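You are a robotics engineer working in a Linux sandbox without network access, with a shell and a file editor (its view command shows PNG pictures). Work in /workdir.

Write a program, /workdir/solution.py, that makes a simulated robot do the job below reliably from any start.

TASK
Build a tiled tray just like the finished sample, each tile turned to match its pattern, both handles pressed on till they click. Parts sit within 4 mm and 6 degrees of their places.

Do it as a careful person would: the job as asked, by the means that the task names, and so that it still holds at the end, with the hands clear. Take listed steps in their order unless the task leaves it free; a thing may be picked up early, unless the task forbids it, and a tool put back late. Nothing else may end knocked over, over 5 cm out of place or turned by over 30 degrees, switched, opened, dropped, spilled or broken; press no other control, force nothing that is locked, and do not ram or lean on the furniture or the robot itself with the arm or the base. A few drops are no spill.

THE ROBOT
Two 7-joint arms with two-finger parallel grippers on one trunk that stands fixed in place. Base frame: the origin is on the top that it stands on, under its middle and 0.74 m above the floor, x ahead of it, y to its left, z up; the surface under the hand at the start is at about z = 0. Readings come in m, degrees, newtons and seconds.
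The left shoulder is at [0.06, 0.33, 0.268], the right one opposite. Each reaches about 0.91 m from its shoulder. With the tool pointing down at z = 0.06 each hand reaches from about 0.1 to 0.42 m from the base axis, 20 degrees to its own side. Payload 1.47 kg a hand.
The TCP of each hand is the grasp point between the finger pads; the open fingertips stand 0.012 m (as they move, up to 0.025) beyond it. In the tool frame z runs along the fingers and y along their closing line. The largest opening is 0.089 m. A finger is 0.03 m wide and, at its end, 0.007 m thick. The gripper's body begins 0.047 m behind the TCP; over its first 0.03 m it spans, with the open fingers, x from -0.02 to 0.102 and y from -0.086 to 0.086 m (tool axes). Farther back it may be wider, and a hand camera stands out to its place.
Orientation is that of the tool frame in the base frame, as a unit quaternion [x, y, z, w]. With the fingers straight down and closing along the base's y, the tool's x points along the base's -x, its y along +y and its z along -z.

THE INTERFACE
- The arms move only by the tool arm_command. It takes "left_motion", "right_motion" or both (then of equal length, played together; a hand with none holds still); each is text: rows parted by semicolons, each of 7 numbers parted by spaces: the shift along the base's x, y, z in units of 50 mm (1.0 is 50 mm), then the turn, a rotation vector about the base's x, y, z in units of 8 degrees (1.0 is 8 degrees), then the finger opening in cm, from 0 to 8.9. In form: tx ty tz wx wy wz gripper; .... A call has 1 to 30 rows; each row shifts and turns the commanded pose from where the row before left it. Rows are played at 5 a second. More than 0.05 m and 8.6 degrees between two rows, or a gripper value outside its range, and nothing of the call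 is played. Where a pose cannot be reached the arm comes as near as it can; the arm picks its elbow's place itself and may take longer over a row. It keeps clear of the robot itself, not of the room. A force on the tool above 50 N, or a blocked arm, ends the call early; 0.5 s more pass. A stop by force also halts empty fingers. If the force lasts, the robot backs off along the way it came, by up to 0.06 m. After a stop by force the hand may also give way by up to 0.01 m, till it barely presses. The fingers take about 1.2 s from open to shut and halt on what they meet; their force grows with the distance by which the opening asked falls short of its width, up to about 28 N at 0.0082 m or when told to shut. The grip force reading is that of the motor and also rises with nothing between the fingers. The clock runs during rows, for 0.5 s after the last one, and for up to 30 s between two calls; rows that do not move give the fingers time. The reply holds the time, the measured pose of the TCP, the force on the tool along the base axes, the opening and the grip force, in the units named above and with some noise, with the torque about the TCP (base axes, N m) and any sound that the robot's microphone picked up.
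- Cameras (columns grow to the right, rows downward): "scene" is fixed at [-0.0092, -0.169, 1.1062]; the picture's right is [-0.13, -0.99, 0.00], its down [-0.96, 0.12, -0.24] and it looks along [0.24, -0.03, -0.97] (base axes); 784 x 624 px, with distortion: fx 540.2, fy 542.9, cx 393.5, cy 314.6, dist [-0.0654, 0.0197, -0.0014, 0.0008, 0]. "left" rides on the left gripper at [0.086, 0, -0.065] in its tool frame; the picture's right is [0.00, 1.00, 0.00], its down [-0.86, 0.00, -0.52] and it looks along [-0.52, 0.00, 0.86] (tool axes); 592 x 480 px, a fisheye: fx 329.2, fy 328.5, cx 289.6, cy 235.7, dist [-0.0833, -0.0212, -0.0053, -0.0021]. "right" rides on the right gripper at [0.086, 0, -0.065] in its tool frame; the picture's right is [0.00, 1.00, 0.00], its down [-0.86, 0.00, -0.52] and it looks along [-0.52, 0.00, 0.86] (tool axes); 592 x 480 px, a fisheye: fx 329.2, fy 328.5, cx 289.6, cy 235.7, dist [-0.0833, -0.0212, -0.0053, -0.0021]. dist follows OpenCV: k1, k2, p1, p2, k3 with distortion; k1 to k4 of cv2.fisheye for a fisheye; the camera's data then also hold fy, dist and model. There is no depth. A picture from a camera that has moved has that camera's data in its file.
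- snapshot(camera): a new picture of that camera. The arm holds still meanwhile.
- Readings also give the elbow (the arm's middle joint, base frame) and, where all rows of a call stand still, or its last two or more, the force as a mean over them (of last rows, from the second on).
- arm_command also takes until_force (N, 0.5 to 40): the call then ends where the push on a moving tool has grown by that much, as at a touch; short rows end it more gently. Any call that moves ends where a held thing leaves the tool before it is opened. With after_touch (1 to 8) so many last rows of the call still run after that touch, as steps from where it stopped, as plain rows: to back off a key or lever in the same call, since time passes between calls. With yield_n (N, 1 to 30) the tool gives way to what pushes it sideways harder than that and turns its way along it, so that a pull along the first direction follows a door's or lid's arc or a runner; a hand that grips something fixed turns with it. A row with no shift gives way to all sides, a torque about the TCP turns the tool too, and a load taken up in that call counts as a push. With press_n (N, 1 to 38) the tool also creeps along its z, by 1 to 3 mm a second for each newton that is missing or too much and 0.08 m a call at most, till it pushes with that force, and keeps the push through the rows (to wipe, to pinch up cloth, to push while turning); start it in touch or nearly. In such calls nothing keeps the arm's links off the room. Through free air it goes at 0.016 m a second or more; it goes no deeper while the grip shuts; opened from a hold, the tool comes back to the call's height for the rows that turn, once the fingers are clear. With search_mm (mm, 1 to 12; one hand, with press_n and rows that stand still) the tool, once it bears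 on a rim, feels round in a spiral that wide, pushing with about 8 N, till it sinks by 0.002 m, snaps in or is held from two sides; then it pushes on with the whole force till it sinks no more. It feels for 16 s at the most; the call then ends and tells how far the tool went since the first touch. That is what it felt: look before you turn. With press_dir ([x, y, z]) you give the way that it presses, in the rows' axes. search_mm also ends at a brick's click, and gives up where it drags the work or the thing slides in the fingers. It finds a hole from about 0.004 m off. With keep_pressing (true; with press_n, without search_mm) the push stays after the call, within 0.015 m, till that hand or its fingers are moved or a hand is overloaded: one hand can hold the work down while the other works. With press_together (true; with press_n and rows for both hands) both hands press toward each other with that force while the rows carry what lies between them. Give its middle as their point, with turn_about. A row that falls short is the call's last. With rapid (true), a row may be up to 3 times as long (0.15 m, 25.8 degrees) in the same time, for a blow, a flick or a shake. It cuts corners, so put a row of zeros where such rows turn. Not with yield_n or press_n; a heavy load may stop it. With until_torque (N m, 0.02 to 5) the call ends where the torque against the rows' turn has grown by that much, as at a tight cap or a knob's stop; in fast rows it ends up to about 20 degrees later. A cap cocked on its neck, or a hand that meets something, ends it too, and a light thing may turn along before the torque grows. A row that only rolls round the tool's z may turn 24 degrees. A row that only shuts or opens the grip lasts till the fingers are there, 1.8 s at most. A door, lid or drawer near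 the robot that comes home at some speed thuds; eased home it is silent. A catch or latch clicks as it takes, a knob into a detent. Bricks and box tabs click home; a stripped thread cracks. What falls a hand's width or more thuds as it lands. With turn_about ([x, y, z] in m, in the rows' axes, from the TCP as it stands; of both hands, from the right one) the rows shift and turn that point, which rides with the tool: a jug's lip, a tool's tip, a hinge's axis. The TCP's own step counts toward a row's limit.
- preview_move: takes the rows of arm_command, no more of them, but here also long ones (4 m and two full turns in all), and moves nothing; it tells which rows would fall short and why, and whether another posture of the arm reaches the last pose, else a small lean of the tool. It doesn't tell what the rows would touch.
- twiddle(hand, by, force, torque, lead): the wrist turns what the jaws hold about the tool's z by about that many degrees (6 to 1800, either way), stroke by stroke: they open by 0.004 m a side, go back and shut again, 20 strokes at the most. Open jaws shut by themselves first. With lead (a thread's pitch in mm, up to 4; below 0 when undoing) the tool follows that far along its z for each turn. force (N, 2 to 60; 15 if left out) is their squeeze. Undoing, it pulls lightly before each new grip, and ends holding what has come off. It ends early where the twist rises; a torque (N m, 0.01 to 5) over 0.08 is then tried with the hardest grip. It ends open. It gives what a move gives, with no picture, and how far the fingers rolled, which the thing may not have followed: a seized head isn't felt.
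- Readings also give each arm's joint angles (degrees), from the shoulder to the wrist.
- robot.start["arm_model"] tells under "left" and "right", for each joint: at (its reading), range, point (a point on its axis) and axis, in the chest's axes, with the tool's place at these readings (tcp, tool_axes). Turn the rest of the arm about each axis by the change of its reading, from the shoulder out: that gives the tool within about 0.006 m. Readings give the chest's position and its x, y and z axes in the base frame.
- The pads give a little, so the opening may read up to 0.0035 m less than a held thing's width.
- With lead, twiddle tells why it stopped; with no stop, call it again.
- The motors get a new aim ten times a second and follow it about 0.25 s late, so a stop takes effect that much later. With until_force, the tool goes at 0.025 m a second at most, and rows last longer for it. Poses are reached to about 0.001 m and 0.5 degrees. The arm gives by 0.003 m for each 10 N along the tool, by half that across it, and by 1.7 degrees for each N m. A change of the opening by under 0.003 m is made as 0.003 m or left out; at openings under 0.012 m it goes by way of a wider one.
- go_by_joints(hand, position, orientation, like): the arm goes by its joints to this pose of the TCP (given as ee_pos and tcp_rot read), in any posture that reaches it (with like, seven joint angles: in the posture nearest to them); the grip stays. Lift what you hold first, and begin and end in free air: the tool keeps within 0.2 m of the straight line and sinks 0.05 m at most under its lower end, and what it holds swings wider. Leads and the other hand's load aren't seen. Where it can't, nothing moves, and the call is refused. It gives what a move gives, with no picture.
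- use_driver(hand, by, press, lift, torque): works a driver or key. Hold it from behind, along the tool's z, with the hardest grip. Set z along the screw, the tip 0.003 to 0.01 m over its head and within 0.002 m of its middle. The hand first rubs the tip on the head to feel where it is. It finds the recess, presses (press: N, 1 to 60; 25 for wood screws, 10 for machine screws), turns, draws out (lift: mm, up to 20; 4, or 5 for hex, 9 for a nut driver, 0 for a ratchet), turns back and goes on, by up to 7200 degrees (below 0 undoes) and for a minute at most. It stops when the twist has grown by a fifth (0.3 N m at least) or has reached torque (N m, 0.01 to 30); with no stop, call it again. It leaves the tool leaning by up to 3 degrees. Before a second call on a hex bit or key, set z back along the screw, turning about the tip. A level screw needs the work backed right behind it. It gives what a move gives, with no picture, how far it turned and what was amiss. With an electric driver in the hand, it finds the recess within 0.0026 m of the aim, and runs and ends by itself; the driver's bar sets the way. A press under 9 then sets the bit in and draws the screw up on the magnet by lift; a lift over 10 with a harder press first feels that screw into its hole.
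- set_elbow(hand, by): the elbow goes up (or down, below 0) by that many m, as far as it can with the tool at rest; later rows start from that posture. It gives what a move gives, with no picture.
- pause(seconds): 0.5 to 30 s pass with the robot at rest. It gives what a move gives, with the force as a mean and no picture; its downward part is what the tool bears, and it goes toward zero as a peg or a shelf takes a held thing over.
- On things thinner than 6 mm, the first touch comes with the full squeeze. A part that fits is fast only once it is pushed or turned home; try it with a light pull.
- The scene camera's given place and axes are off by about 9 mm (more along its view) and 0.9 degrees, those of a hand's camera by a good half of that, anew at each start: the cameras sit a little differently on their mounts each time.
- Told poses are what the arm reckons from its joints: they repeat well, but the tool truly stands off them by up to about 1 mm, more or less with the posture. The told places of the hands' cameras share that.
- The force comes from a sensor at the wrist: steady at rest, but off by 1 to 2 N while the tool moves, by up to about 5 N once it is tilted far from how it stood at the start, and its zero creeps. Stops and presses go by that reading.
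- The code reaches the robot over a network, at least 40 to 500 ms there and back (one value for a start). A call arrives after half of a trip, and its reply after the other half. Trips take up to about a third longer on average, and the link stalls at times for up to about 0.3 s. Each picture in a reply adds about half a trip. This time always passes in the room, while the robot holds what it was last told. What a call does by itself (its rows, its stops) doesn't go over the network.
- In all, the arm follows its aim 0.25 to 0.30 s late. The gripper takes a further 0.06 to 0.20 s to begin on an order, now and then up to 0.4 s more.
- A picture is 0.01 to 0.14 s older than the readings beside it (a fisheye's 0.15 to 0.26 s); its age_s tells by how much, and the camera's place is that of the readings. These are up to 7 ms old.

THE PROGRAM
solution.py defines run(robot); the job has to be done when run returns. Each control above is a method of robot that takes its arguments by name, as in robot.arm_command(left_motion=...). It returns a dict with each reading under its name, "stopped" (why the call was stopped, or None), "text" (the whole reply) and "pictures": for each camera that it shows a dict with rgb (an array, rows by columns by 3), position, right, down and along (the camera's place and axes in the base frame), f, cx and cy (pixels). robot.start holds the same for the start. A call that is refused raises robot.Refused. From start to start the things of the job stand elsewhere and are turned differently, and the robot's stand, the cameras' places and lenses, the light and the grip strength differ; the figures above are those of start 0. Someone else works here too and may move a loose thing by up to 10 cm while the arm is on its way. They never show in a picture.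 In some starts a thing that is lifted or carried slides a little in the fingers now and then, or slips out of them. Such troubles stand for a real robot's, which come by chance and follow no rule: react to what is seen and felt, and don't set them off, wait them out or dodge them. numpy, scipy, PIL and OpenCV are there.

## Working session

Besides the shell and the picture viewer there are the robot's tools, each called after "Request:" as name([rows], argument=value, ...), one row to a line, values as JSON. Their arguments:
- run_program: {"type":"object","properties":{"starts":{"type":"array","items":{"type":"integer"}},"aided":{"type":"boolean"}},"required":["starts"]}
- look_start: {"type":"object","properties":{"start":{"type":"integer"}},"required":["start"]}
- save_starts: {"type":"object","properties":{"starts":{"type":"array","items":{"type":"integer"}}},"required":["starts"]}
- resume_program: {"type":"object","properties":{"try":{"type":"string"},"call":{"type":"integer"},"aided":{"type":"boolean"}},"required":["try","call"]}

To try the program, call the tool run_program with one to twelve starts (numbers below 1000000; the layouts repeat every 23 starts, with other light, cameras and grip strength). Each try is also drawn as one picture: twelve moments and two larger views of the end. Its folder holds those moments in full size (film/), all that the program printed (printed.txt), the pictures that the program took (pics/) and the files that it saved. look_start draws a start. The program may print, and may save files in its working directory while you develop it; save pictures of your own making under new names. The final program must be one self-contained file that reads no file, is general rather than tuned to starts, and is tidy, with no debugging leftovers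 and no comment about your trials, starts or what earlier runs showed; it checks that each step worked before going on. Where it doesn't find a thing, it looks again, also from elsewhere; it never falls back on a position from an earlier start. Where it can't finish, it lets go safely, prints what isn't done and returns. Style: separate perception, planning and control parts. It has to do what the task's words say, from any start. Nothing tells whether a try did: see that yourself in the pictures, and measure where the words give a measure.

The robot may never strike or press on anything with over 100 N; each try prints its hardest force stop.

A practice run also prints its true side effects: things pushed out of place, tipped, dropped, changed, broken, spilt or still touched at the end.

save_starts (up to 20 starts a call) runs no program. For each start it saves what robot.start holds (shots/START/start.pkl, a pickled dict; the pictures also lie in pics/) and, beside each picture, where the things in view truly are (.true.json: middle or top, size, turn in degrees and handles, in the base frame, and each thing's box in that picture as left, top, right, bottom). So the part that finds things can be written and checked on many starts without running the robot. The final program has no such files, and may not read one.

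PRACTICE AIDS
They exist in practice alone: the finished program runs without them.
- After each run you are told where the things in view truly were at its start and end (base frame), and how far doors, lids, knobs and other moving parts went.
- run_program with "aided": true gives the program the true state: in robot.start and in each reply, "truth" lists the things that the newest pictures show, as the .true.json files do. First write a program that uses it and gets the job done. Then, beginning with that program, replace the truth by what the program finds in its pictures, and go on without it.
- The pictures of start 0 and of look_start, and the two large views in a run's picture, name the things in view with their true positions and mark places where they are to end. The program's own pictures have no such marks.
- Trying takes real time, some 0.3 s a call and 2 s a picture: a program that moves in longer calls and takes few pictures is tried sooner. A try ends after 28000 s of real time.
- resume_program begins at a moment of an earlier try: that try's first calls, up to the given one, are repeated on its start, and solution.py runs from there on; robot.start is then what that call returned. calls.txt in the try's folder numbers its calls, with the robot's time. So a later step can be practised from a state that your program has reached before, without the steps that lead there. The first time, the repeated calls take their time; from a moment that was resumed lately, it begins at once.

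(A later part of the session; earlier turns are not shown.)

```bash
cd /workdir && cat src/d_arm.py
```

```text
# ======================================================================================
# Planning: the arms and the room they move in
# ======================================================================================

def hand_spheres(opening):
    """Gripper and camera in the tool frame, without the flat ends of the fingers."""
    tip, half = fingertip(opening), opening / 2
    parts = [beads(0.041, (0, 0, -0.15), (0, 0, -0.085)), beads(0.021, (0.045, 0, -0.105), (0.088, 0, -0.07))]
    for side in (1, -1):
        parts += [beads(0.02, (0, side * 0.04, -0.088), (0, side * (half + 0.023), tip - 0.063), step=0.02),
                  beads(0.016, (0, side * (half + 0.006), tip - 0.035))]
    return np.vstack(parts)


def finger_spheres(opening):
    """The flat ends of the fingers in the tool frame."""
    return np.array([(x, side * (opening / 2 + 0.0035), fingertip(opening) - back, 0.0035)
                     for x in np.linspace(-0.012, 0.012, 5) for side in (1, -1) for back in (0.0035, 0.012)])


class Arm:
    """Kinematics of one arm. Links and axes are those of the right arm folded up; the left one mirrors it."""

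    FOLDED = np.array([0, 0, 0, np.pi, 0, 0, 0])
    POINTS = np.array([(0, 0, .268), (0, 0, .268), (0, 0, .561), (.0525, 0, .561), (.13, 0, .2185),
                       (.13, 0, .2185), (.206, 0, .1215)])
    TOOL = pose((.206, 0, -.0285), X * np.pi)
    LINKS = (beads(.048, (0, 0, .05), (0, 0, .15)),
             beads(.048, (0, 0, .19), (0, 0, .268), (0, .04, .268)),
             beads(.047, (0, .085, .268), (0, .085, .375), (0, 0, .385), (0, 0, .44)),
             beads(.046, (0, 0, .48), (.0525, 0, .561), (.0525, -.04, .561)),
             beads(.045, (.0525, -.08, .561), (.13, -.08, .48), (.13, 0, .48), (.13, 0, .42)),
             np.vstack([beads(.042, (.13, 0, .385), (.13, -.01, .35)),
                        beads(.033, (.13, -.04, .335), (.13, -.07, .29), (.13, -.072, .2185))]),
             beads(.043, (.13, -.035, .2185), (.13, .04, .2185), (.206, 0, .2185), (.206, 0, .16)))
    LIMIT_MARGIN = 7 * DEG

    def __init__(self, side, model):
        self.side = side
        mirror = 1 if side == "right" else -1
        self.base = np.array([*model["point"][0][:2], 0.0])
        self.axes = np.array([Z * mirror, Y, Z * mirror, Y, -Z * mirror, Y, -Z * mirror])
        self.points = self.POINTS + self.base
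        self.tool = shift(*self.base) @ self.TOOL
        self.links = [moved_spheres(shift(*self.base), link * [1, mirror, 1, 1]) for link in self.LINKS]
        self.low, self.high = np.array(model["range"]).T * DEG + [[self.LIMIT_MARGIN], [-self.LIMIT_MARGIN]]

    def frames(self, postures):
        """How each link is moved from the folded arm: [..., 8, 4, 4]."""
        postures = np.asarray(postures) - self.FOLDED
        frames = [np.broadcast_to(np.eye(4), postures.shape[:-1] + (4, 4))]
        for joint, (axis, point) in enumerate(zip(self.axes, self.points)):
            step = frames[0].copy()
            step[..., :3, :3] = rotations(axis, postures[..., joint])
            step[..., :3, 3] = point - step[..., :3, :3] @ point
            frames.append(frames[-1] @ step)
        return np.stack(frames, -3)

    def tool_poses(self, postures):
        return self.frames(postures)[..., 7, :, :] @ self.tool

    def spheres(self, postures, hand):
        """Centres [..., n, 3], radii and link numbers of the arm with the given spheres on its tool."""
        links = self.links + [moved_spheres(self.tool, hand)]
        frames = self.frames(postures)
        centres = [link[:, :3] @ np.swapaxes(frames[..., i, :3, :3], -1, -2) + frames[..., i, None, :3, 3]
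                   for i, link in enumerate(links)]
        numbers = np.repeat(np.arange(8), [len(link) for link in links])
        return np.concatenate(centres, -2), np.vstack(links)[:, 3], numbers

    def postures(self, tool):
        """Postures within the joints' ranges that reach a pose, in closed form for a sweep of the last joint."""
        axes, shoulder, elbow, wrist = self.axes, self.points[0], self.points[3], self.points[4]
        roll = np.tile(np.linspace(self.low[6], self.high[6], 57), 4)
        first, second = np.repeat([[0, 0, 1, 1], [0, 1, 0, 1]], 57, axis=1)
        moved = tool @ inverse(self.tool)
        wrist_turn = moved[:3, :3] @ rotations(axes[6], -roll)
        centre = apply(moved, self.points[6]) + rotate(wrist_turn, wrist - self.points[6])
        fore, upper = wrist - elbow, shoulder - elbow
        bend = angles_giving(axes[3], fore, upper, (fore @ fore + upper @ upper - norm(centre - shoulder) ** 2) / 2)[1]
        from_fore = elbow - wrist + rotate(rotations(axes[3], -bend), upper)
        from_wrist = unrotate(wrist_turn, shoulder - centre)
        twist = np.choose(first, angles_giving(axes[4], axes[5], from_fore, dot(axes[5], from_wrist)))
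        nod = angle_about(axes[5], from_wrist, unrotate(rotations(axes[4], twist), from_fore))
        lower = rotations(axes[3], bend) @ rotations(axes[4], twist) @ rotations(axes[5], nod)
        upper_turn = wrist_turn @ np.swapaxes(lower, -1, -2)
        lean = np.choose(second, angles_giving(axes[1], axes[2], axes[0], rotate(upper_turn, axes[2]) @ axes[0]))
        swing = angle_about(axes[0], rotate(rotations(axes[1], lean), axes[2]), rotate(upper_turn, axes[2]))
        rest = np.swapaxes(rotations(axes[0], swing) @ rotations(axes[1], lean), -1, -2) @ upper_turn
        swivel = angle_about(axes[2], X, rotate(rest, X))
        found = wrap(np.c_[swing, lean, swivel, bend, twist, nod, roll]) + self.FOLDED
        return found[self.within_range(found)]

    def within_range(self, postures, slack=0.0):
        return ((postures >= self.low - slack - 1e-9) & (postures <= self.high + slack + 1e-9)).all(-1)

    def follow(self, postures, goal, steps=4):
        """Where postures drift when rows take the tool straight to a goal: [steps, n, 7]; nan if they fail."""
        start, trail = self.tool_poses(postures[0]), []
        for share in np.arange(1, steps + 1) / steps:
            aim = blend(start, goal, share)
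            for _ in range(2):
                frames = self.frames(postures)
                tools = frames[:, 7] @ self.tool
                axes = rotate(frames[:, :7, :3, :3], self.axes)
                points = rotate(frames[:, :7, :3, :3], self.points) + frames[:, :7, :3, 3]
                jacobian = np.concatenate([np.cross(axes, tools[:, None, :3, 3] - points), axes], -1)
                twist = np.cross(tools[:, :3, :3], aim[:3, :3], axis=-2).sum(-1) / 2
                error = np.c_[aim[:3, 3] - tools[:, :3, 3], twist]
                gram = np.swapaxes(jacobian, 1, 2) @ jacobian + 1e-5 * np.eye(6)
                postures = postures + rotate(jacobian, np.linalg.solve(gram, error[..., None])[..., 0])
            reached = norm(self.tool_poses(postures)[:, :3, 3] - aim[:3, 3]) < MM
            trail.append(np.where(reached[:, None], postures, np.nan))
        return np.array(trail)

    def awkwardness(self, postures):
        """Small for an upright elbow, an untwisted forearm and joints far from their stops."""
        elbow = self.frames(postures)[..., 3, :, :] @ np.append(self.points[3], 1)
        room = np.minimum(postures - self.low, self.high - postures)
        return (0.5 * abs(postures[..., 2]) + 0.5 * abs(postures[..., 4]) + 3 * (0.57 - elbow[..., 2])
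                + 2 * np.maximum(0.25 - room, 0).sum(-1))


MAST = np.vstack([beads(.05, (0, 0, .03), (0, 0, .05)), beads(.035, (.05, 0, .09), (-.08, 0, .09)),
                  beads(.022, (0, 0, .12), (-.2, 0, .8))])


def sphere_gaps(centres, radii, others, other_radii):
    """The least gap between two sets of spheres, for each leading index."""
    squares = (dot(centres, centres)[..., None] + dot(others, others)[..., None, :]
               - 2 * centres @ np.swapaxes(others, -1, -2))
    return (np.sqrt(np.maximum(squares, 0)) - radii[:, None] - other_radii).min((-1, -2))


def self_gaps(centres, radii, links):
    pairs = ((links <= 1, links >= 4), (links == 2, links >= 5), ((links == 3) | (links == 4), links == 7))
    gaps = [sphere_gaps(centres[..., a, :], radii[a], centres[..., b, :], radii[b]) for a, b in pairs]
    forearm = sphere_gaps(centres[..., links == 5, :], radii[links == 5], centres[..., links == 7, :], radii[links == 7])
    return np.min(gaps + [forearm + 0.01], 0)


class Obstacles:
    """All that one arm has to keep clear of."""

    def __init__(self, arm, fixtures, parts, other_arm_spheres):
        self.arm, self.other = arm, other_arm_spheres
        self.fixtures = boxes_of(fixtures) if fixtures else None
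        self.parts = boxes_of(parts) if parts else None

    def gaps(self, postures, hand):
        """For each posture, the room to spare toward tall things, and toward the bench and the parts on it."""
        centres, radii, links = self.arm.spheres(postures, hand)
        gap = self_gaps(centres, radii, links) - 0.015
        centres, radii = centres[..., links > 1, :], radii[links > 1]
        tall = [gap, sphere_gaps(centres, radii, MAST[:, :3], MAST[:, 3]) - 0.012,
                sphere_gaps(centres, radii, *self.other) - 0.025]
        if self.fixtures:
            tall.append((box_gaps(centres, *self.fixtures).min(-1) - radii).min(-1) - 0.008)
        low = centres[..., 2] - radii
        near = low < 0.1
        if self.parts and near.any():
            low[near] = np.minimum(low[near], box_gaps(centres[near], *self.parts).min(-1)
                                   - np.broadcast_to(radii, low.shape)[near])
        return np.min(tall, 0), low.min(-1)

    def clear(self, postures, hand, above=0.0):
        tall, low = self.gaps(postures, hand)
        return (tall > 0) & (low > above)


class Reach:
    """A way to use an arm: the tool's poses from the first on, the posture for the first, and what it costs."""

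    def __init__(self, poses, cost=0.0, **details):
        self.poses, self.cost, self.posture = poses, cost, None
        self.__dict__.update(details)


def travel(a, b):
    return norm((a - b) * (1, 1, .7, 1, .7, .5, .35))


def best_reach(obstacles, options, hand, start=None):
    """The cheapest option for which the arm has a posture that is clear all along; None if there is none."""
    arm = obstacles.arm
    postures = [arm.postures(option.poses[0]) for option in options]
    owners = np.repeat(np.arange(len(options)), [len(found) for found in postures])
    if not len(owners):
        return None
    postures = np.vstack(postures)
    costs = arm.awkwardness(postures) + np.array([option.cost for option in options])[owners]
    if start is not None:
        costs += 0.5 * travel(postures, start)
    best, order = None, np.argsort(costs)
    for batch in np.array_split(order, len(order) // 40 + 1):
        if best and costs[batch[0]] > best.cost:
            break
        batch = batch[obstacles.clear(postures[batch], hand)]
        for owner in np.unique(owners[batch]):
            chosen = batch[owners[batch] == owner]
            trail = postures[chosen][None]
            for goal in options[owner].poses[1:]:
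                alive = np.isfinite(trail[-1]).all(-1)
                chosen, trail = chosen[alive], trail[:, alive]
                if len(chosen):
                    trail = np.concatenate([trail, arm.follow(trail[-1], goal)])
            alive = arm.within_range(trail, 2 * DEG).all(0)
            if not alive.any():
                continue
            chosen, trail = chosen[alive], trail[:, alive]
            tall, low = (gap.min(0) for gap in obstacles.gaps(trail, hand))
            total = np.where((tall > 0) & (low > 0), costs[chosen] + 50 * np.maximum(0.025 - tall, 0), np.inf)
            if total.min() < (best.cost if best else np.inf):
                best = Reach(**{k: v for k, v in vars(options[owner]).items() if k != "cost"}, cost=total.min())
                best.posture = postures[chosen[total.argmin()]]
    return best


def plan_route(obstacles, start, goal, hand, refused):
    """Postures to pass on the way to a goal, each leg straight in the joints; None if no way is clear.

    Legs like those that the robot has refused are left out.
    """
    arm = obstacles.arm
    ends = np.array([start, goal])
    tall_floor, low_floor = (min(want, gap.min() - 0.003) for want, gap in zip((0.005, 0.012), obstacles.gaps(ends, hand)))

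    @functools.lru_cache(None)
    def leg_clear(i, j):
        if any(travel(nodes[i], a) + travel(nodes[j], b) < 0.45 for a, b in refused):
            return False
        postures = np.linspace(nodes[i], nodes[j], int(travel(nodes[i], nodes[j]) / 0.06) + 4)
        tall, low = obstacles.gaps(postures, hand)
        path = arm.tool_poses(postures)[:, :3, 3]
        along = unit(path[-1] - path[0])
        nearest = path[0] + np.clip((path - path[0]) @ along, 0, norm(path[-1] - path[0]))[:, None] * along
        return (tall.min() > tall_floor and low.min() > low_floor and norm(path - nearest).max() < 0.17
                and path[:, 2].min() > min(path[0, 2], path[-1, 2]) - 0.035)

    nodes = [start, goal]
    if leg_clear(0, 1):
        return [goal]
    stops = [arm.follow(end[None], shift(z=rise) @ arm.tool_poses(end))[-1, 0] for end in ends for rise in (0.04, 0.12, 0.22)]
    for share, lean, bend in itertools.product((0, .25, .5, .75, 1), (-25, -5, 15), (110, 140)):
        swing, roll = ((1 - share) * start + share * goal)[[0, 6]]
        heading = (1 - share) * (start[0] + start[2]) + share * (goal[0] + goal[2])
        stops.append(np.array([heading, lean * DEG, 0, bend * DEG, 0, (180 - lean - bend) * DEG, roll]))
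        stops.append(np.array([swing, lean * DEG, heading - swing, bend * DEG, 0, (180 - lean - bend) * DEG, roll]))
    stops = np.array(stops)
    stops = stops[arm.within_range(stops, 2 * DEG)]
    nodes += list(stops[obstacles.clear(stops, hand, 0.012)])
    lengths = travel(np.array(nodes)[:, None], np.array(nodes)[None]) + 0.3
    for _ in range(400):
        total, before = dijkstra(lengths, indices=0, return_predecessors=True)
        if total[1] > 100:
            return None
        path = [1]
        while path[0] != 0:
            path.insert(0, before[path[0]])
        blocked = next(((i, j) for i, j in zip(path, path[1:]) if not leg_clear(i, j)), None)
        if blocked is None:
            return [nodes[i] for i in path[1:]]
        lengths[blocked] = 1000
    return None


def viewing_options(target, distance, unlike=None):
    """Tool poses from which the camera has a point in its clear field; costlier if turned like a given yaw."""
    options = []
    in_tool = apply(NOMINAL_MOUNT, np.array([0, -np.sin(12 * DEG), np.cos(12 * DEG)]) * distance)
    for yaw, pitch in itertools.product(np.arange(0, 360, 30) * DEG, (0, 15 * DEG, -15 * DEG)):
        tool = tool_pose((0, 0, 0), yaw, pitch)
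        tool[:3, 3] = target - apply(tool, in_tool)
        cost = 0.0 if pitch >= 0 else 0.8
        if unlike is not None:
            cost += sum(3 * max(1 - abs(wrap(yaw - other)) / (75 * DEG), 0) for other in unlike)
        options.append(Reach([tool], cost, yaw=yaw))
    return options
```

```bash
cd /workdir && cat src/e_plan.py src/f_hand.py
```

```text
# ======================================================================================
# Planning: the tray, the grips and free places
# ======================================================================================

LIFT = 0.055            # parts are carried this far above their places
TILE_PITCH = 0.0505     # along the finished tray
SPACED_PITCH = 0.064    # leaves room for the fingers between the tiles of a row
ROW_PITCH = 0.0512


def raised(placement, height):
    return shift(z=height) @ placement


class Slot:
    """A place for one part, in the frame of the tray's bottom. The part is first set down at its start."""

    def __init__(self, kind, place, start=None):
        self.kind, self.place, self.part = kind, place, None
        self.start = place if start is None else start

    def holds(self, placement, distance, angle):
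        """Whether a pose lies that near to the way from the start to the place."""
        nearest = self.place.copy()
        nearest[0, 3] = np.clip(placement[0, 3], *sorted((self.start[0, 3], self.place[0, 3])))
        gaps = [gap_between(nearest @ half_turn, placement) for half_turn in symmetries(self.kind)]
        return any(off < distance and turned < angle for off, turned in gaps)


def symmetries(kind):
    return [np.eye(4)] if kind in TILES else [np.eye(4), turn(Z, np.pi)]


def tile_slot(column, row):
    """The sample's pattern: blue borders face outward, and the two halves of the flower face each other."""
    if row and abs(column) > 1:
        kind, yaw = CORNER, np.arctan2(row, np.sign(column)) - np.pi / 4
    elif row or abs(column) > 1:
        kind, yaw = BORDER, np.arctan2(row, 0 if row else column)
    else:
        kind, yaw = FLOWER, np.arctan2(0, -column)
    return Slot(kind, *(flat_pose(column * pitch, row * ROW_PITCH, 9 * MM, yaw) for pitch in (TILE_PITCH, SPACED_PITCH)))


class Tray:
    """The tray's bottom and the slots on it."""

    def __init__(self, bottom):
        self.bottom = bottom
        self.long_rails = [Slot(LONG_RAIL, shift(0, side * 84.5 * MM, 10 * MM)) for side in (1, -1)]
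        self.short_rails, self.handles = ([Slot(kind, flat_pose(side * 109.5 * MM, 0, height, np.pi / 2)) for side in (1, -1)]
                                          for kind, height in ((SHORT_RAIL, 10 * MM), (HANDLE, 60 * MM)))
        self.rows = [[tile_slot(column, row) for column in (-1.5, -0.5, 0.5, 1.5)] for row in (1, -1, 0)]
        self.tiles = [slot for row in self.rows for slot in row]
        self.slots = self.long_rails + self.tiles + self.short_rails + self.handles

    def parts(self):
        return [self.bottom] + [slot.part for slot in self.slots if slot.part]

    def woodwork(self):
        return [part for part in self.parts() if "wood" in part.kind.colour]

    def move(self, change):
        for part in self.parts():
            part.pose = change @ part.pose

    def local(self, part):
        return inverse(self.bottom.pose) @ part.pose


class Grip:
    """A way to hold a part: the tool's pose in the part's frame, and the width between the fingers."""

    def __init__(self, roll, yaw, along, tip_height, width, cost):
        self.pose = turn(X, roll) @ turn(Z, yaw) @ tool_pose((along, 0, tip_height + fingertip(width)), 0)
        self.width, self.cost, self.roll, self.along = width, cost, roll, along


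def grips_of(kind):
    """Families of grips; in each, the same grip from deep to shallow.

    Rails and handles are best held with one end right under the camera, where it can be measured.
    """
    if kind in TILES:
        return [[Grip(0, yaw, 0, -depth * MM, kind.width, (7.5 - depth) / 2) for depth in (7.5, 6, 4.5)]
                for yaw in np.arange(4) * np.pi / 2]
    best, families = 0.092 - kind.length / 2, []
    rolls = np.array([0, 20, -20, 40, -40, 60, -60, 79, -79, 100, -100]) * DEG if kind is HANDLE else rolls_of(kind)
    for roll, yaw, aside in itertools.product(rolls, (0, np.pi), (0, -0.016, -0.032, 0.016, 0.032, 0.06)):
        cost = 40 * abs(aside)
        if kind is HANDLE:
            families.append([Grip(roll, yaw, best + min(aside, 0.032), -depth * MM, 10 * MM, cost + abs(roll) + (9 - depth) / 5)
                             for depth in (9, 6, 4, 3, 2)])
        else:
            width, height = (kind.width, kind.height) if abs(np.sin(roll)) < 0.5 else (kind.height, kind.width)
            families.append([Grip(roll, yaw, best + aside, height / 2 - depth * MM, width, cost + (14 - depth) / 20)
                             for depth in (14, 8.5)])
    return families


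def squared(held):
    """A part in the tool frame as the shut fingers leave it: midway between them and square to them."""
    axes = held.pose[:3, :3].T
    side = unit(Y - axes[0] * axes[0, 1]) if held.kind is HANDLE else axes[abs(axes[:, 1]).argmax()]
    placement = pose(rotvec=np.cross(side * np.sign(side[1]), Y)) @ held.pose
    placement[:3, 3] = held.pose[:3, 3] * (1, 0, 1)
    return Part(held.kind, placement)


def part_spheres(part):
    """Small spheres along a part's edges, for checking the way on which it is carried."""
    points = [apply(part.pose @ solid.frame, np.array(list(itertools.product(
        *(np.linspace(-half, half, int(half / 0.025) + 2) if half > 0.0075 else [0] for half in solid.half)))))
        for solid in part.kind.solids]
    return np.c_[np.vstack(points), np.full(sum(map(len, points)), 0.005)]


def suits_mounting(kind, grip):
    return kind in TILES or (abs(grip.roll) < 25 * DEG and kind.length / 2 + grip.along < 0.1)


def tool_tilt(tool):
    return np.pi - tilt_of(tool)


def finger_room(tool, openings, boxes):
    """How far the fingers' ends stay from some boxes and from the bench."""
    spheres = moved_spheres(tool, np.vstack([finger_spheres(opening) for opening in openings]))
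    return (np.minimum(box_gaps(spheres[:, :3], *boxes).min(-1), spheres[:, 2]) - spheres[:, 3]).min()


def pick_options(part, grip_costs, others):
    """Ways to come down on a part with room for the fingers; grip_costs gives None for grips of no use."""
    boxes, options = boxes_of([other for other in others if other is not part]), []
    for family in grips_of(part.kind):
        tilt = tool_tilt(part.pose @ family[0].pose)
        if tilt > 28 * DEG:
            continue
        for grip, (slack, squeeze) in itertools.product(family, ((0.012, 0), (0.007, 0.8))):
            tool = part.pose @ grip.pose
            if finger_room(tool, (grip.width, grip.width + slack), boxes) > 0 and grip_costs(grip) is not None:
                cramped = finger_room(raised(tool, 2 * MM), (grip.width + slack + 0.006,), boxes) < 0
                options.append(Reach([raised(tool, LIFT), tool], grip.cost + grip_costs(grip) + squeeze + cramped + 4 * tilt,
                                     part=part, grip=grip, opening=grip.width + slack))
                break
    return options


def mount_options(tray, slot, held, width, others):
    """Ways to lower a held part, given with its pose in the tool frame, into a slot with room for the fingers."""
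    options = []
    for half_turn in symmetries(slot.kind):
        place = slot.start @ half_turn
        tool = tray.bottom.pose @ place @ inverse(held.pose)
        across = slot.kind in TILES and abs(tool[:3, 1] @ tray.bottom.pose[:3, 0]) < 0.9
        if not across and finger_room(tool, (width, width + 0.006), boxes_of(others)) > -0.3 * MM:
            options.append(Reach([raised(tool, LIFT), tool], place=place))
    return options


def set_down_options(held, width, base, area, others, bottom):
    """Ways to leave a held part on a free bit of the bench, rolled toward upright as far as the hand allows."""
    up = held.pose[:3, 2]
    roll = np.arctan2(up[1], -up[2]) if held.kind not in TILES else 0.0
    limit = (75 if held.kind is HANDLE else 62) * DEG
    lean = turn(X, (roll - np.clip(roll, -limit, limit)) * np.sign(held.pose[0, 0]))
    model = Part(held.kind, lean).resting()
    tool = model.pose @ inverse(held.pose)
    hand = moved_spheres(tool, np.vstack([hand_spheres(width + 0.008), finger_spheres(width), finger_spheres(width + 0.008)]))
    tool = raised(tool, max(0.8 * MM - (hand[:, 2] - hand[:, 3]).min(), 0))
    spine = np.linspace(-1, 1, 9)[:, None] * X * held.kind.length / 2
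    boxes, options = boxes_of(others), []
    for radius, heading, yaw in itertools.product((0.3, 0.37, 0.44, 0.52), np.arange(-110, 111, 10) * DEG, np.arange(8) * np.pi / 4):
        spot = flat_pose(*(base + radius * rotations(Z, heading) @ X), heading + yaw)
        points = apply(spot, spine)
        room = min(box_gaps(points, *boxes).min(), (points[:, :2] - area[0]).min(), (area[1] - points[:, :2]).min())
        if room > held.kind.width / 2 + 0.035:
            down = spot @ tool
            back = down @ shift(z=-0.03)
            options.append(Reach([raised(down, LIFT), down, back, raised(back, LIFT - 0.02)],
                                 3 * abs(radius - 0.38) + 20 * max(0.09 - room, 0)
                                 + 20 * max(0.12 - box_gaps(points, *boxes_of([bottom])).min(), 0), spot=spot))
    return options


WORKING_POINTS = grid((-0.135, -0.07, 0, 0.07, 0.135), (-0.085, -0.04, 0.04, 0.085)).reshape(-1, 3)
TRAY_COVER = grid(np.linspace(-0.1175, 0.1175, 13), np.linspace(-0.0925, 0.0925, 11)).reshape(-1, 3)


def cramping(points, fixtures):
    """By how much the hand lacks room when it works at some points, for each leading index."""
    points = points * (1, 1, 0)
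    lacks = [0.06 - box_gaps(points + 0.09 * Z, *boxes_of(fixtures)).min(-1), 0.18 - norm(points)]
    lacks += [0.155 - norm(points - (0.06, y, 0)) for y in (0.33, -0.33)]
    return np.maximum(np.max(lacks, axis=(0, -1)), 0)


def in_the_way(placements, part, margin):
    """Whether a part is within a margin of the tray's bottom at any of some poses."""
    points = np.vstack([apply(placement, TRAY_COVER) for placement in placements])
    heights = part.corners()[:, 2]
    return min(box_gaps(points * (1, 1, 0) + height * Z, *boxes_of([part])).min()
               for height in np.linspace(heights.min(), heights.max(), 4)) < margin


def roomier_place(bottom, fixtures, rack, loose):
    """A pose nearby to slide the tray's bottom to and the loose parts in its way; None if it would not be worth it."""
    steps = np.array(list(itertools.product(np.arange(-9, 10) * 0.01, np.arange(-8, 9) * 0.015, np.arange(-8, 9) * 9 * DEG)))
    goals = np.array([shift(x, y) @ bottom.pose @ turn(Z, yaw) for x, y, yaw in steps])
    lacks = cramping(rotate(goals[:, None, :3, :3], WORKING_POINTS) + goals[:, None, :3, 3], fixtures)
    costs = 12 * lacks + norm(steps[:, :2]) + 0.12 * abs(steps[:, 2])
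    best, least = None, costs[len(costs) // 2] - 0.06
    for index in np.argsort(costs):
        if costs[index] >= least:
            break
        way = [blend(bottom.pose, goals[index], share) for share in (0.25, 0.5, 0.75, 1)]
        if not in_the_way(way, rack, 0.006) and not in_the_way(way[-1:], rack, 0.025):
            blockers = [part for part in loose if in_the_way(way, part, 0.008)]
            if costs[index] + 0.04 * len(blockers) < least:
                best, least = (goals[index], blockers), costs[index] + 0.04 * len(blockers)
    return best


# ======================================================================================
# Control: one hand
# ======================================================================================

WIDE_OPEN = 0.089


class Trouble(Exception):
    """A step did not work out."""


class Hand:
    """An arm with its gripper and camera."""

    def __init__(self, robot, side, readings):
        self.robot, self.side, self.readings = robot, side, readings
        self.arm = Arm(side, robot.start["arm_model"][side])
        self.camera = Camera()
        self.aim, self.opening = self.tool, WIDE_OPEN   # what the robot was last told
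        self.held, self.held_width = None, 0.0          # a Part, with its pose in the tool frame
        self.heard = ""

    def reading(self, name):
        return np.array(self.readings[f"{self.side}_{name}"], float)

    @property
    def tool(self):
        return pose(self.reading("ee_pos"), Rotation.from_quat(self.reading("tcp_rot")).as_rotvec())

    @property
    def posture(self):
        return self.reading("joint angles") * DEG

    @property
    def width(self):
        return float(self.reading("gripper_width"))

    def grips(self, width):
        return -5 * MM < self.width - width < 2 * MM

    def spheres(self):
        held = [part_spheres(self.held)] if self.held else []
        return np.vstack([hand_spheres(self.width), finger_spheres(self.width)] + held)

    def _take_in(self, reply, aims):
        """Notes a reply, and how far along its aims the tool got. Gives the reason if it was stopped."""
        self.readings.update(reply)
        self.heard += reply["text"]
        self.aim = aims[-1]
        if "is now the measured one" in reply["text"]:
            self.aim = self.tool
        elif reply["stopped"]:
            passed = [blend(a, b, share) for a, b in zip(aims, aims[1:]) for share in np.linspace(0, 1, 21)]
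            self.aim = min(passed, key=lambda aim: norm(aim[:3, 3] - self.reading("ee_pos")))
        if self.held and not self.grips(self.held_width):
            lost, self.held = self.held, None
            raise Trouble(f"a {lost.kind.name} is not in the {self.side} hand")
        return reply["stopped"]

    def view_of(self, picture):
        return View(picture, self.camera, self.reading("ee_pos"), self.width)

    def look(self):
        return self.view_of(self.robot.snapshot(camera=self.side)["pictures"][self.side])

    def go(self, posture):
        """Goes straight in the joints to a posture. Tells whether the robot took the order."""
        goal = self.arm.tool_poses(posture)
        try:
            reply = self.robot.go_by_joints(hand=self.side, position=goal[:3, 3].tolist(), like=(posture / DEG).tolist(),
                                            orientation=Rotation.from_matrix(goal[:3, :3]).as_quat().tolist())
        except self.robot.Refused:
            return False
        if self._take_in(reply, [self.aim, goal]) or gap_between(self.tool, goal)[0] > 0.01:
            self.aim = self.tool
            raise Trouble(f"the {self.side} arm was stopped on its way: {reply['stopped']}")
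        return True

    def play(self, goals, step, **options):
        """Takes the tool straight from pose to pose in rows of a step's length. Gives the reason if it was stopped."""
        aims = [self.aim]
        for start, goal in zip([self.aim, *goals], goals):
            distance, angle = gap_between(start, goal)
            count = int(max(distance / step, angle / (350 * DEG * step))) + 1
            aims += [blend(start, goal, (row + 1) / count) for row in range(count)]
        for first in range(0, len(aims) - 1, 30):
            some = aims[first:first + 31]
            rows = [np.r_[(b - a)[:3, 3] / 0.05, rotvec_of(b @ inverse(a)) / (8 * DEG), self.opening * 100]
                    for a, b in zip(some, some[1:])]
            motion = ";".join(" ".join(f"{value:.5f}" for value in row) for row in rows)
            stopped = self._take_in(self.robot.arm_command(**{f"{self.side}_motion": motion}, **options), some)
            if stopped:
                return stopped
        return None

    def move(self, *goals, step=0.02):
        """Moves through free air."""
        if self.play(goals, step) or gap_between(self.tool, goals[-1])[0] > 3 * MM:
            raise Trouble(f"the {self.side} hand does not get to where it should")

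    def rise(self, height):
        self.play([raised(self.aim, min(height, 0.012)), raised(self.aim, height)], 0.02)

    def feel(self, goal, step, force):
        """Moves till the goal or till a touch. Gives the distance that is left."""
        way = unit((goal - self.aim)[:3, 3])
        self.play([goal], step, until_force=force)
        return (goal - self.tool)[:3, 3] @ way

    def open_to(self, opening):
        if abs(opening - self.opening) > MM:
            self.opening = opening
            self.play([self.aim], 0.02)

    def grasp(self, part, width):
        """Shuts on a part that lies between the fingers, which centres it and turns it square to them."""
        self.held, self.held_width = squared(Part(part.kind, inverse(self.tool) @ part.pose)), width
        self.open_to(max(width - 0.01, 0))

    def release(self, slack):
        """Opens a little. Gives the part as it was last held."""
        part, self.held = Part(self.held.kind, self.tool @ self.held.pose), None
        self.open_to(self.held_width + slack)
        return part
```

```bash
cd /workdir && cat src/g_cell.py dev.py ld.py
```

```text
# ======================================================================================
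# Control: both hands at the bench, and keeping track of what lies on it
# ======================================================================================

PART_COUNTS = {LONG_RAIL: 2, SHORT_RAIL: 2, HANDLE: 2, CORNER: 4, BORDER: 6, FLOWER: 2}
SURVEY_POINTS = [(.26, .02), (.4, .02), (.2, -.27), (.42, -.27), (.45, -.5), (.42, -.7), (.17, -.68), (.2, -.48)]


class Cell:
    """The two hands, and what is known of the bench and the parts on it."""

    def __init__(self, robot):
        readings = dict(robot.start)
        self.left, self.right = self.hands = [Hand(robot, side, readings) for side in ("left", "right")]
        self.first_views = {hand: hand.view_of(robot.start["pictures"][hand.side]) for hand in self.hands}
        self.active, self.refused = None, []
        self.fixtures, self.rack, self.area = [], None, None
        self.tray, self.loose = None, []

    def other(self, hand):
        return self.left if hand is self.right else self.right

    def parts(self):
        """The low things on the bench."""
        return ([self.rack] if self.rack else []) + (self.tray.parts() if self.tray else []) + self.loose

    def scenery(self, view=None, hand=None):
        """All that may hide a thing, with what a hand carries."""
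        carried = [Part(hand.held.kind, view.tool @ hand.held.pose)] if hand and hand.held else []
        return self.fixtures + [Part(PEDESTALS, np.eye(4))] + self.parts() + carried

    # ---- getting about

    def obstacles(self, hand):
        other = self.other(hand)
        return Obstacles(hand.arm, self.fixtures, self.parts(), other.arm.spheres(other.posture, other.spheres())[:2])

    def plan(self, hand, options, opening=None):
        """The best of some ways, for the hand as it is or, where the fingers' room is already checked, for an opening."""
        spheres = hand.spheres() if opening is None else hand_spheres(opening)
        return best_reach(self.obstacles(hand), options, spheres, hand.posture)

    def travel_to(self, hand, posture):
        for _ in range(8):
            route = plan_route(self.obstacles(hand), hand.posture, posture, hand.spheres(), self.refused)
            if route is None:
                break
            while route and hand.go(route[0]):
                route.pop(0)
            if not route:
                return
            self.refused.append((hand.posture, route[0]))
        raise Trouble(f"no clear way for the {hand.side} arm")

    def park(self, hand):
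        """Takes a hand up and out of the other one's way."""
        outward = 1 if hand is self.left else -1
        options = [Reach([tool_pose(hand.arm.base + (0.3 * np.cos(heading), 0.3 * np.sin(heading), 0.3), heading + yaw)],
                         -2 * outward * heading)
                   for heading in outward * np.arange(0, 71, 10) * DEG for yaw in np.array([90, 180, 270]) * DEG]
        reach = self.plan(hand, options)
        if reach is None:
            raise Trouble(f"no place to park the {hand.side} hand")
        self.travel_to(hand, reach.posture)

    def use(self, hand):
        """Gives the bench to a hand."""
        if hand is not self.active:
            self.park(self.other(hand))
            self.active = hand
        if not hand.camera.calibrated:
            self.calibrate(hand)

    # ---- looking

    def look_at(self, hand, target, distance, unlike=()):
        """Takes a picture of a point from about that far, if it can from another side than some earlier views."""
        reach = self.plan(hand, viewing_options(target, distance, [yaw_of(view.tool) + np.pi for view in unlike]))
        if reach is None:
            raise Trouble(f"the {hand.side} hand cannot look at {np.round(target, 2)}")
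        self.travel_to(hand, reach.posture)
        return hand.look()

    def find_rack(self):
        """Finds the twelve tiles, and by them the rack and the bench's fixtures."""
        for hand, view in self.first_views.items():
            hand.camera.white = bench_colour([view])
        view = self.first_views[self.left]
        tiles = find_tiles(view, np.array([RACK_X, view.eye[1], TILE_ON_RACK]), 0.3)
        for attempt in range(8):
            middle = np.array([RACK_X, 0.3 - 0.1 * attempt, TILE_ON_RACK])
            if tiles:
                middle[1] = rack_middle(tiles)
                self.fixtures, self.rack = [Part(FIXTURES, shift(y=middle[1]))], Part(RACK, shift(y=middle[1]))
                self.area, self.loose = BENCH_TOP + (0, middle[1]), tiles
            if len(tiles) >= (12 if attempt < 3 else 10):
                return
            view = self.look_at(self.left, middle, 0.32, [view] if attempt else [])
            tiles = apart(find_tiles(view, middle, 0.3) + tiles, 0.04)
        raise Trouble(f"found {len(tiles)} of the twelve tiles")

    def calibrate(self, hand):
        """Looks at the tiles from all sides to find how the hand's camera sits."""
        tiles = [part for part in self.parts() if part.kind in TILES]
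        centre = np.append(np.median([tile.pose[:2, 3] for tile in tiles], axis=0), TILE_ON_RACK)
        toward = (hand.arm.base - centre)[:2]
        centre[:2] += unit(toward) * np.clip(norm(toward) - 0.45, -0.04, 0.12)
        views = []
        for distance in (0.15, 0.15, 0.15, 0.15, 0.2, 0.26, 0.15, 0.2, 0.15):
            views.append(self.look_at(hand, centre, distance, views[-3:]))
            if len(views) >= 6:
                hand.camera.white = bench_colour(views + [self.first_views[hand]])
                calibrate(hand.camera, views, centre)
                if hand.camera.calibrated:
                    return
        raise Trouble(f"could not calibrate the {hand.side} camera")

    def survey(self):
        """Looks the bench over and finds the tray and all parts anew. Looks from other sides while any is missing."""
        self.use(self.right)
        self.right.open_to(WIDE_OPEN)
        views = []
        for distance in (0.34, 0.28, 0.24):
            earlier, views = views, []
            for number, (x, y) in enumerate(SURVEY_POINTS):
                try:
                    views.append(self.look_at(self.right, apply(self.rack.pose, (x, y, 0)), distance, earlier[number:number + 1]))
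                except Trouble:
                    continue
            missing = self.take_stock(views, earlier)
            if not missing:
                return
        raise Trouble("could not find: " + ", ".join(missing))

    def take_stock(self, views, earlier):
        """Sorts what some pictures show into the tray's slots and the loose parts. Names what is missing."""
        self.loose = []
        if not self.find_tray(views):
            return [BOARD.name]
        tray = self.tray
        for slot in tray.tiles:
            slot.part = None
        for slot in tray.long_rails + tray.short_rails + tray.handles:
            slot.part = slot.part or self.part_in(slot, views)
        for kind in (*RAILS, HANDLE):
            wanted = PART_COUNTS[kind] - sum(part.kind is kind for part in self.parts())
            if wanted:
                self.loose += find_shapes(views, kind, wanted, self.area, self.scenery())
        for tile in all_tiles(views + earlier, self.scenery()):
            slot = next((slot for slot in tray.tiles if slot.kind is tile.kind and not slot.part
                         and slot.holds(tray.local(tile), 4.5 * MM, 7 * DEG)), None)
            if slot:
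                slot.part = tile
            else:
                self.loose.append(tile)
        return [kind.name for kind, count in PART_COUNTS.items() if sum(part.kind is kind for part in self.parts()) < count]

    def find_tray(self, views):
        """Finds the tray as it is built so far, wherever it stands."""
        if self.tray is None:
            bottoms = find_shapes(views, BOARD, 1, self.area, self.scenery())
            self.tray = Tray(bottoms[0]) if bottoms else None
            return bool(bottoms)
        if self.fit_tray(views):
            return True
        woodwork, others = self.tray.woodwork(), [part for part in self.scenery() if part not in self.tray.parts()]
        anchor, fits = woodwork[:2][-1], []
        for guess in footprint_guesses(views, Part(anchor.kind, shift(z=anchor.pose[2, 3])), self.area, others, 6):
            for half_turn in symmetries(anchor.kind):
                jump = guess.pose @ half_turn @ inverse(anchor.pose)
                change, match = fit_outlines(views, [Part(part.kind, jump @ part.pose) for part in woodwork], flat_doubt(4, 2.5), others)
                fits.append((match - 0.05 * abs(yaw_of(jump)), change @ jump))
        match, change = max(fits, key=lambda fit: fit[0], default=(0, None))
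        if match > 0.6:
            self.tray.move(change)
        return match > 0.6

    def follow_tray(self, hand, view=None):
        """Brings the tray's pose up to date from where the hand is."""
        if not self.fit_tray([view or hand.look()], hand):
            raise Trouble("the tray is no longer where it was")

    def fit_tray(self, views, hand=None):
        """Fits the tray where it is believed to be. Tells whether it is there."""
        change, match = fit_outlines(views, self.tray.woodwork(), flat_doubt(2, 1), self.scenery(views[0], hand))
        if match > 0.7:
            self.tray.move(change)
        return match > 0.7

    def part_in(self, slot, views):
        """The part that the pictures show at a slot's start, or None."""
        expected = Part(slot.kind, self.tray.bottom.pose @ slot.start)
        doubt = Doubt((1.5, 1.5, 1.5), (1, 1, 2)) if slot.kind in TILES else Doubt((.5, .5, 2 if slot.kind is HANDLE else .3), (.2, .2, .2))
        part, match = fit_part(views, expected, doubt, [other for other in self.scenery() if other is not slot.part])
        near = slot.holds(self.tray.local(part), (9 if slot.kind is HANDLE else 3.5) * MM, 6 * DEG)
        return part if near and match > good_match(slot.kind) else None

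    def measure_held(self, hand, view):
        """Finds how a part sits in the fingers now; it may have slid. Tells whether it was seen."""
        roll = 4 if hand.held.kind is HANDLE else 0.3
        frame = view.tool @ shift(z=fingertip(hand.held_width) - 0.005)
        for doubt in (Doubt((2, 0.5, 1), (roll, 1, 0.3), frame), Doubt((6, 0.5, 4), (2 * roll, 6, 0.5), frame)):
            part, match = fit_part([view], Part(hand.held.kind, view.tool @ hand.held.pose), doubt, [])
            if match > good_match(part.kind):
                hand.held.pose = inverse(view.tool) @ part.pose
                return True
        return False



# ---- development wrapper ----
import pickle, time, traceback, sys, builtins
np.set_printoptions(precision=2, suppress=True, linewidth=170)
_LOG = []
def note(*a): _LOG.append(' '.join(str(x) for x in a))
def print(*a):
    note('>>>', *a); builtins.print('#%d' % (len(_REC.log) - 1), *a)
def _show(p): return '%s %s y%.2f t%.1f' % (p.kind.name, p.pose[:3, 3] * 1000, yaw_of(p.pose) / DEG, tilt_of(p.pose) / DEG)
class Recorder:
    def __init__(s, robot):
        s.robot, s.start, s.Refused, s.log, s.pics = robot, robot.start, robot.Refused, [], 0
        s.keep('start', {}, robot.start)
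    def keep(s, name, kw, r):
        if not isinstance(r, str):
            r = dict(r); r['pictures'] = {c: {k: v for k, v in p.items() if k != 'rgb'} for c, p in (r.get('pictures') or {}).items()}
        s.log.append((name, kw, r))
    def __getattr__(s, name):
        def call(**kw):
            try: r = getattr(s.robot, name)(**kw)
            except s.Refused as e:
                s.keep(name, kw, str(e)); note('   #%d %s REFUSED %s' % (len(s.log) - 1, name, e), np.round(kw.get('like', 0))); raise
            s.keep(name, kw, r)
            h = kw.get('hand') or ('left' if 'left_motion' in kw else 'right')
            if name != 'snapshot':
                q = np.array(r[h + '_joint angles'])
                more = (' offlike %.0f' % abs(q - kw['like']).max()) if 'like' in kw else ' ' + str({k: v for k, v in kw.items() if 'motion' not in k} or '')
                extra = {k: v for k, v in r.items() if not k.startswith(('left', 'right', 'chest', 'stopped', 'hardest', 'stops so')) and k not in ('t', 'text', 'pictures', 'truth')}
                note('   #%d t%.0f %s %s p%s q%s F%s w%.1f/%.0f%s %s %s' % (len(s.log) - 1, r['t'], name[:3], h[0], (np.array(r[h + '_ee_pos']) * 1000).round(1), q.round().astype(int), r[h + '_contact_force'], r[h + '_gripper_width'] * 1000, r[h + '_gripper_force'], more, (r['stopped'] or '')[:150].replace('the force on the tool changed by as much as was asked; the commanded pose now lies on the row', 'TOUCH|').split('|')[0], extra or ''))
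            else: s.pics += 1; note('   #%d snap %d' % (len(s.log) - 1, s.pics))
            return r
        return call
def _trace(owner, name, after=None, before=None):
    f = owner[name] if isinstance(owner, dict) else getattr(owner, name)
    def g(*a, **k):
        caller = sys._getframe(1).f_code.co_name
        if before: note(name.upper(), before(*a, **k))
        r = f(*a, **k)
        if after:
            t = after(caller, r, *a, **k)
            if t: note('      ', name, '<' + caller, t)
        return r
    owner.__setitem__(name, g) if isinstance(owner, dict) else setattr(owner, name, g)
_G = globals()
_trace(_G, 'fit_part', lambda c, r, v, p, *a: c in ('part_in', 'measure_held') and 'm%.2f moved %s %s' % (r[1], (inverse(v[0].tool) @ r[0].pose - inverse(v[0].tool) @ p.pose)[:3, 3] * 1000, v[0].tool[:3, :3].T @ rotvec_of(r[0].pose @ inverse(p.pose)) / DEG))
_trace(_G, 'fit_loose', lambda c, r, v, p, *a: c in ('pick', 'set_down') and 'm%.2f %s moved %s' % (r[1], _show(r[0]), (r[0].pose - p.pose)[:3, 3] * 1000))
_trace(_G, 'fit_outlines', lambda c, r, v, p, *a: c in ('fit_tray',) and 'm%.2f moved %s %.2f' % (r[1], (r[0] @ p[0].pose - p[0].pose)[:3, 3] * 1000, yaw_of(r[0]) / DEG))
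_trace(_G, 'calibrate', lambda c, r, cam, *a: '%s %s %s' % (cam.calibrated, (inverse(NOMINAL_MOUNT) @ cam.mount)[:3, 3] * 1000, rotvec_of(inverse(NOMINAL_MOUNT) @ cam.mount) * 1000))
_trace(Cell, 'take_stock', lambda c, r, s, *a: 'missing %s\n' % r + '\n'.join('          ' + ('loose ' if p in s.loose else '') + _show(p) for p in s.parts()))
_trace(Hand, 'feel', lambda c, r, s, g, *a: '%s %s' % ((s.tool - g)[:3, 3] * 1000, rotvec_of(s.tool @ inverse(g)) / DEG))
_trace(Builder, 'fill', before=lambda s, slot: '%s %s cpu %.0f' % (slot.kind.name, slot.place[:2, 3] * 1000, time.process_time()))
_trace(Builder, 'pick', before=lambda s, h, r: '%s cost %.1f roll %.0f along %.0f open %.0f' % (_show(r.part), r.cost, r.grip.roll / DEG, r.grip.along * 1000, r.opening * 1000))
for _n in ('mount', 'set_down', 'push_row', 'press_handle', 'recover', 'slide_tray', 'shift_aside'): _trace(Builder, _n, before=lambda *a: '')
_trace(Builder, 'measure_tiles', lambda c, r, s, h: '\n' + '\n'.join('        ' + ' '.join('%s%5.1f' % ((s.cell.tray.local(t.part) - t.place)[:2, 3] * 1000, yaw_of(inverse(t.place) @ s.cell.tray.local(t.part)) / DEG) for t in row) for row in s.cell.tray.rows))
_FITS, _CELLS = [], []
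_trace(Cell, '__init__', lambda c, r, s, *a: _CELLS.append(s))
def _pk(ps): return [(p.kind.name, p.pose.copy()) for p in ps]
_look = Hand.look
def _look2(s):
    v = _look(s); v.call = len(_REC.log) - 1; return v
Hand.look = _look2
def _keep(owner, name, what):
    f = getattr(owner, name)
    def g(s, *a, **k):
        _FITS.append((name, len(_REC.log) - 1, dict(what(s, *a, **k), scenery=_pk(s.scenery()), tray=_pk(s.tray.parts()) if s.tray else None)))
        return f(s, *a, **k)
    setattr(owner, name, g)
_keep(Cell, 'fit_tray', lambda s, views, hand=None: dict(views=[v.call for v in views], held=_pk([hand.held]) if hand and hand.held else []))
_keep(Cell, 'measure_held', lambda s, hand, view: dict(views=[view.call], held=_pk([hand.held]), width=hand.held_width))
_keep(Cell, 'take_stock', lambda s, views, earlier: dict(views=[v.call for v in views]))
_run = run
def run(robot):
    global _REC
    _REC = rec = Recorder(robot); t0 = time.process_time()
    try: _run(rec)
    except Exception: print(traceback.format_exc())
    print('cpu %.0f' % (time.process_time() - t0), 'pics', rec.pics)
    pickle.dump((_FITS, {h.side: (h.camera.mount, h.camera.white) for h in _CELLS[0].hands}), open('fits.pkl', 'wb'))
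    if type(robot).__name__ not in ('Replay', 'Mock'):
        pickle.dump(rec.log, open('log.pkl', 'wb')); open('trace.txt', 'w').write('\n'.join(_LOG) + '\n')
import glob,os
os.environ.setdefault('OMP_NUM_THREADS','1'); os.environ.setdefault('OPENBLAS_NUM_THREADS','1')
for f in sorted(glob.glob('/workdir/src/[a-h]_*.py')): exec(compile(open(f).read(),f,'exec'))
import pickle,time,json,sys
np.set_printoptions(precision=2,suppress=True,linewidth=180)
def load_pic(path):
    p=json.load(open(path[:-4]+'.json')); p['rgb']=cv2.imread(path)[...,::-1].copy(); return p
def pic_view(path,cam,opening=.0888):
    p=load_pic(path); axes=Rotation.from_matrix(np.array([p['right'],p['down'],p['along']]).T).as_matrix()
    pos=np.array(p['position'])-axes@NOMINAL_MOUNT[:3,:3].T@NOMINAL_MOUNT[:3,3]
    return View(p,cam,pos,opening)
def truth(s):
    th={}
    for c in ('scene','left','right'):
        for t in json.load(open(f'/workdir/shots/{s%23}/pics/000_{c}.true.json'))['things']: th[(t['name'],tuple(t['centre']))]=t
    return list(th.values())
def overlay(view,parts,scale=2,col=(0,255,0)):
    im=cv2.resize(np.ascontiguousarray(view.picture['rgb'][...,::-1]),None,fx=scale,fy=scale,interpolation=cv2.INTER_CUBIC)
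    for part in parts:
        eye=apply(inverse(part.pose),view.eye)
        for so in part.kind.solids:
            for a,b in so.outline(eye)[0]:
                n=int(norm(a-b)/.003)+2; P=view.project(apply(part.pose,np.linspace(a,b,n)))
                for u,v in (P+.5)*scale-.5:
                    if 0<=u<im.shape[1]-1 and 0<=v<im.shape[0]-1: im[int(round(v)),int(round(u))]=col
    return im
import re
def run5_views(s,cam):
    fs=sorted(glob.glob(f'/workdir/runs/005_start{s}/pics/*_right.png'))[1:]
    lines=open(f'/workdir/runs/005_start{s}/printed.txt').read().split('\n')
    ps=[np.array(re.search(r'p\[(.*?)\]',lines[i-1]).group(1).split(),float)/1000 for i,l in enumerate(lines) if 'snap' in l and ' r p[' in lines[i-1]]
    assert len(ps)==len(fs)==16
    return [View(load_pic(f),cam,p,w) for f,p,w in zip(fs,ps,[.0888]*12+[.062,.03,.016,0])]
def survey_data(s):
    cams=pickle.load(open('/workdir/cams.pkl','rb')); cam=Camera(); cam.mount,cam.white,ry=cams[s]
    vs=run5_views(s,cam); return vs[6:12],ry,vs[12:]
def run4_views():
    cam=survey_data(0)[0][0].camera; last=None; vs=[]
    for e in pickle.load(open('/workdir/runs/004_start0/log.pkl','rb')):
        for r in e:
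            if not isinstance(r,dict): continue
            if 'right_ee_pos' in r: last=r
            p=r if 'rgb' in r else (r.get('pictures') or {}).get('right')
            if p and last: vs.append(View(p,cam,last['right_ee_pos'],last['right_gripper_width']))
    return vs
def show(part): return '%-11s %s yaw %7.2f tilt %5.1f'%(part.kind.name,part.pose[:3,3]*1000,yaw_of(part.pose)/DEG,tilt_of(part.pose)/DEG)
def sheet(name,ims,cols=3):
    ims=list(ims)
    while len(ims)%cols: ims.append(ims[0]*0)
    cv2.imwrite('/workdir/view/'+name,np.vstack([np.hstack(ims[i:i+cols]) for i in range(0,len(ims),cols)]),[1,93])
import re
def run_views(d):
    """call number -> view, with the calibrated camera"""
    log=pickle.load(open(d+'/log.pkl','rb')); cams={'left':Camera(),'right':Camera()}; vs={}; last=None
    tr=open(d+'/trace.txt').read(); files=[f for f in sorted(glob.glob(d+'/pics/*.png'),key=lambda f:int(os.path.basename(f).split('_')[0])) if '/000_' not in f]
    for m in re.finditer(r'snap \d+\n\s+calibrate <calibrate True \[(.*?)\] \[(.*?)\]',tr):
        n=int(re.findall(r'#(\d+) snap',tr[:m.start()+8])[-1]); side=log[n][1]['camera']
        cams[side].mount=NOMINAL_MOUNT@pose(*(np.array(g.split(),float)/1000 for g in m.groups()))
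    for i,(name,kw,r) in enumerate(log):
        if isinstance(r,str): continue
        if 'right_ee_pos' in r: last=r
        if name=='snapshot':
            c=kw['camera']; vs[i]=View(load_pic(files.pop(0)),cams[c],last[c+'_ee_pos'],last[c+'_gripper_width'])
    for c in cams.values():
        mine=[v for v in vs.values() if v.camera is c][:7]
        if mine: c.white=bench_colour(mine)
    return vs
KINDS={k.name:k for k in (*TILES,*RAILS,HANDLE,BOARD,RACK,FIXTURES,PEDESTALS)}
def unpk(l): return [Part(KINDS[n],p) for n,p in l]
_RC={}
def load_run(name):
    if name not in _RC:
        d='/workdir/runs/'+name; vs=run_views(d); fits,cams=pickle.load(open(d+'/fits.pkl','rb'))
        log=pickle.load(open(d+'/log.pkl','rb'))
        for i,v in vs.items(): v.camera.mount,v.camera.white=cams[log[i][1]['camera']]
        _RC[name]=vs,fits
    return _RC[name]
class _R: pass
def cell_at(name,call,what):
    """a Cell, a hand and the views as they were at a recorded fit"""
    vs,fits=load_run(name); f=[f for n,c,f in fits if n==what and c==call][0]
    r=_R(); r.start=pickle.load(open('/workdir/shots/0/start.pkl','rb')); c=Cell(r); sc=unpk(f['scenery'])
    c.fixtures=[p for p in sc if p.kind is FIXTURES]; c.rack=[p for p in sc if p.kind is RACK][0]; c.area=BENCH_TOP+(0,c.rack.pose[1,3])
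    n=0
    if f['tray']:
        tp=unpk(f['tray']); c.tray=Tray(tp[0]); n=len(tp)
        for p in tp[1:]: min((s for s in c.tray.slots if s.kind is p.kind),key=lambda s:norm(s.start[:3,3]-c.tray.local(p)[:3,3])).part=p
    c.loose=sc[3+n:]; h=c.right
    if f.get('held'): h.held=unpk(f['held'])[0]; h.held_width=f.get('width',0)
    return c,h,[vs[i] for i in f['views']]
def show_hits(view,parts,others,doubt=None,scale=1.3):
    im=cv2.resize(np.ascontiguousarray(view.picture['rgb'][...,::-1]),None,fx=scale,fy=scale,interpolation=cv2.INTER_CUBIC)
    doubt=doubt or flat_doubt(2,1); others=[o for o in others if o not in parts]
    pr=Profiles([view],parts,others,doubt,doubt.frame_for(parts[0]),3)
    P=np.vstack([outline_points(view,p,others+parts)[0] for p in parts]); hits=pr.steps[:,abs(pr.offsets)<=1].max(1); lev=pr.leverage().max(1)
    for (u,v),h,l in zip((view.project(P)+.5)*scale-.5,hits,lev): cv2.circle(im,(int(u),int(v)),1+int(l>.03),(int(255*(1-h)),int(255*h),int(255*(1-h))),-1)
    cv2.putText(im,str((hits@pr.leverage()).round(2)),(5,20),0,.6,(0,255,255),2)
    return im
```

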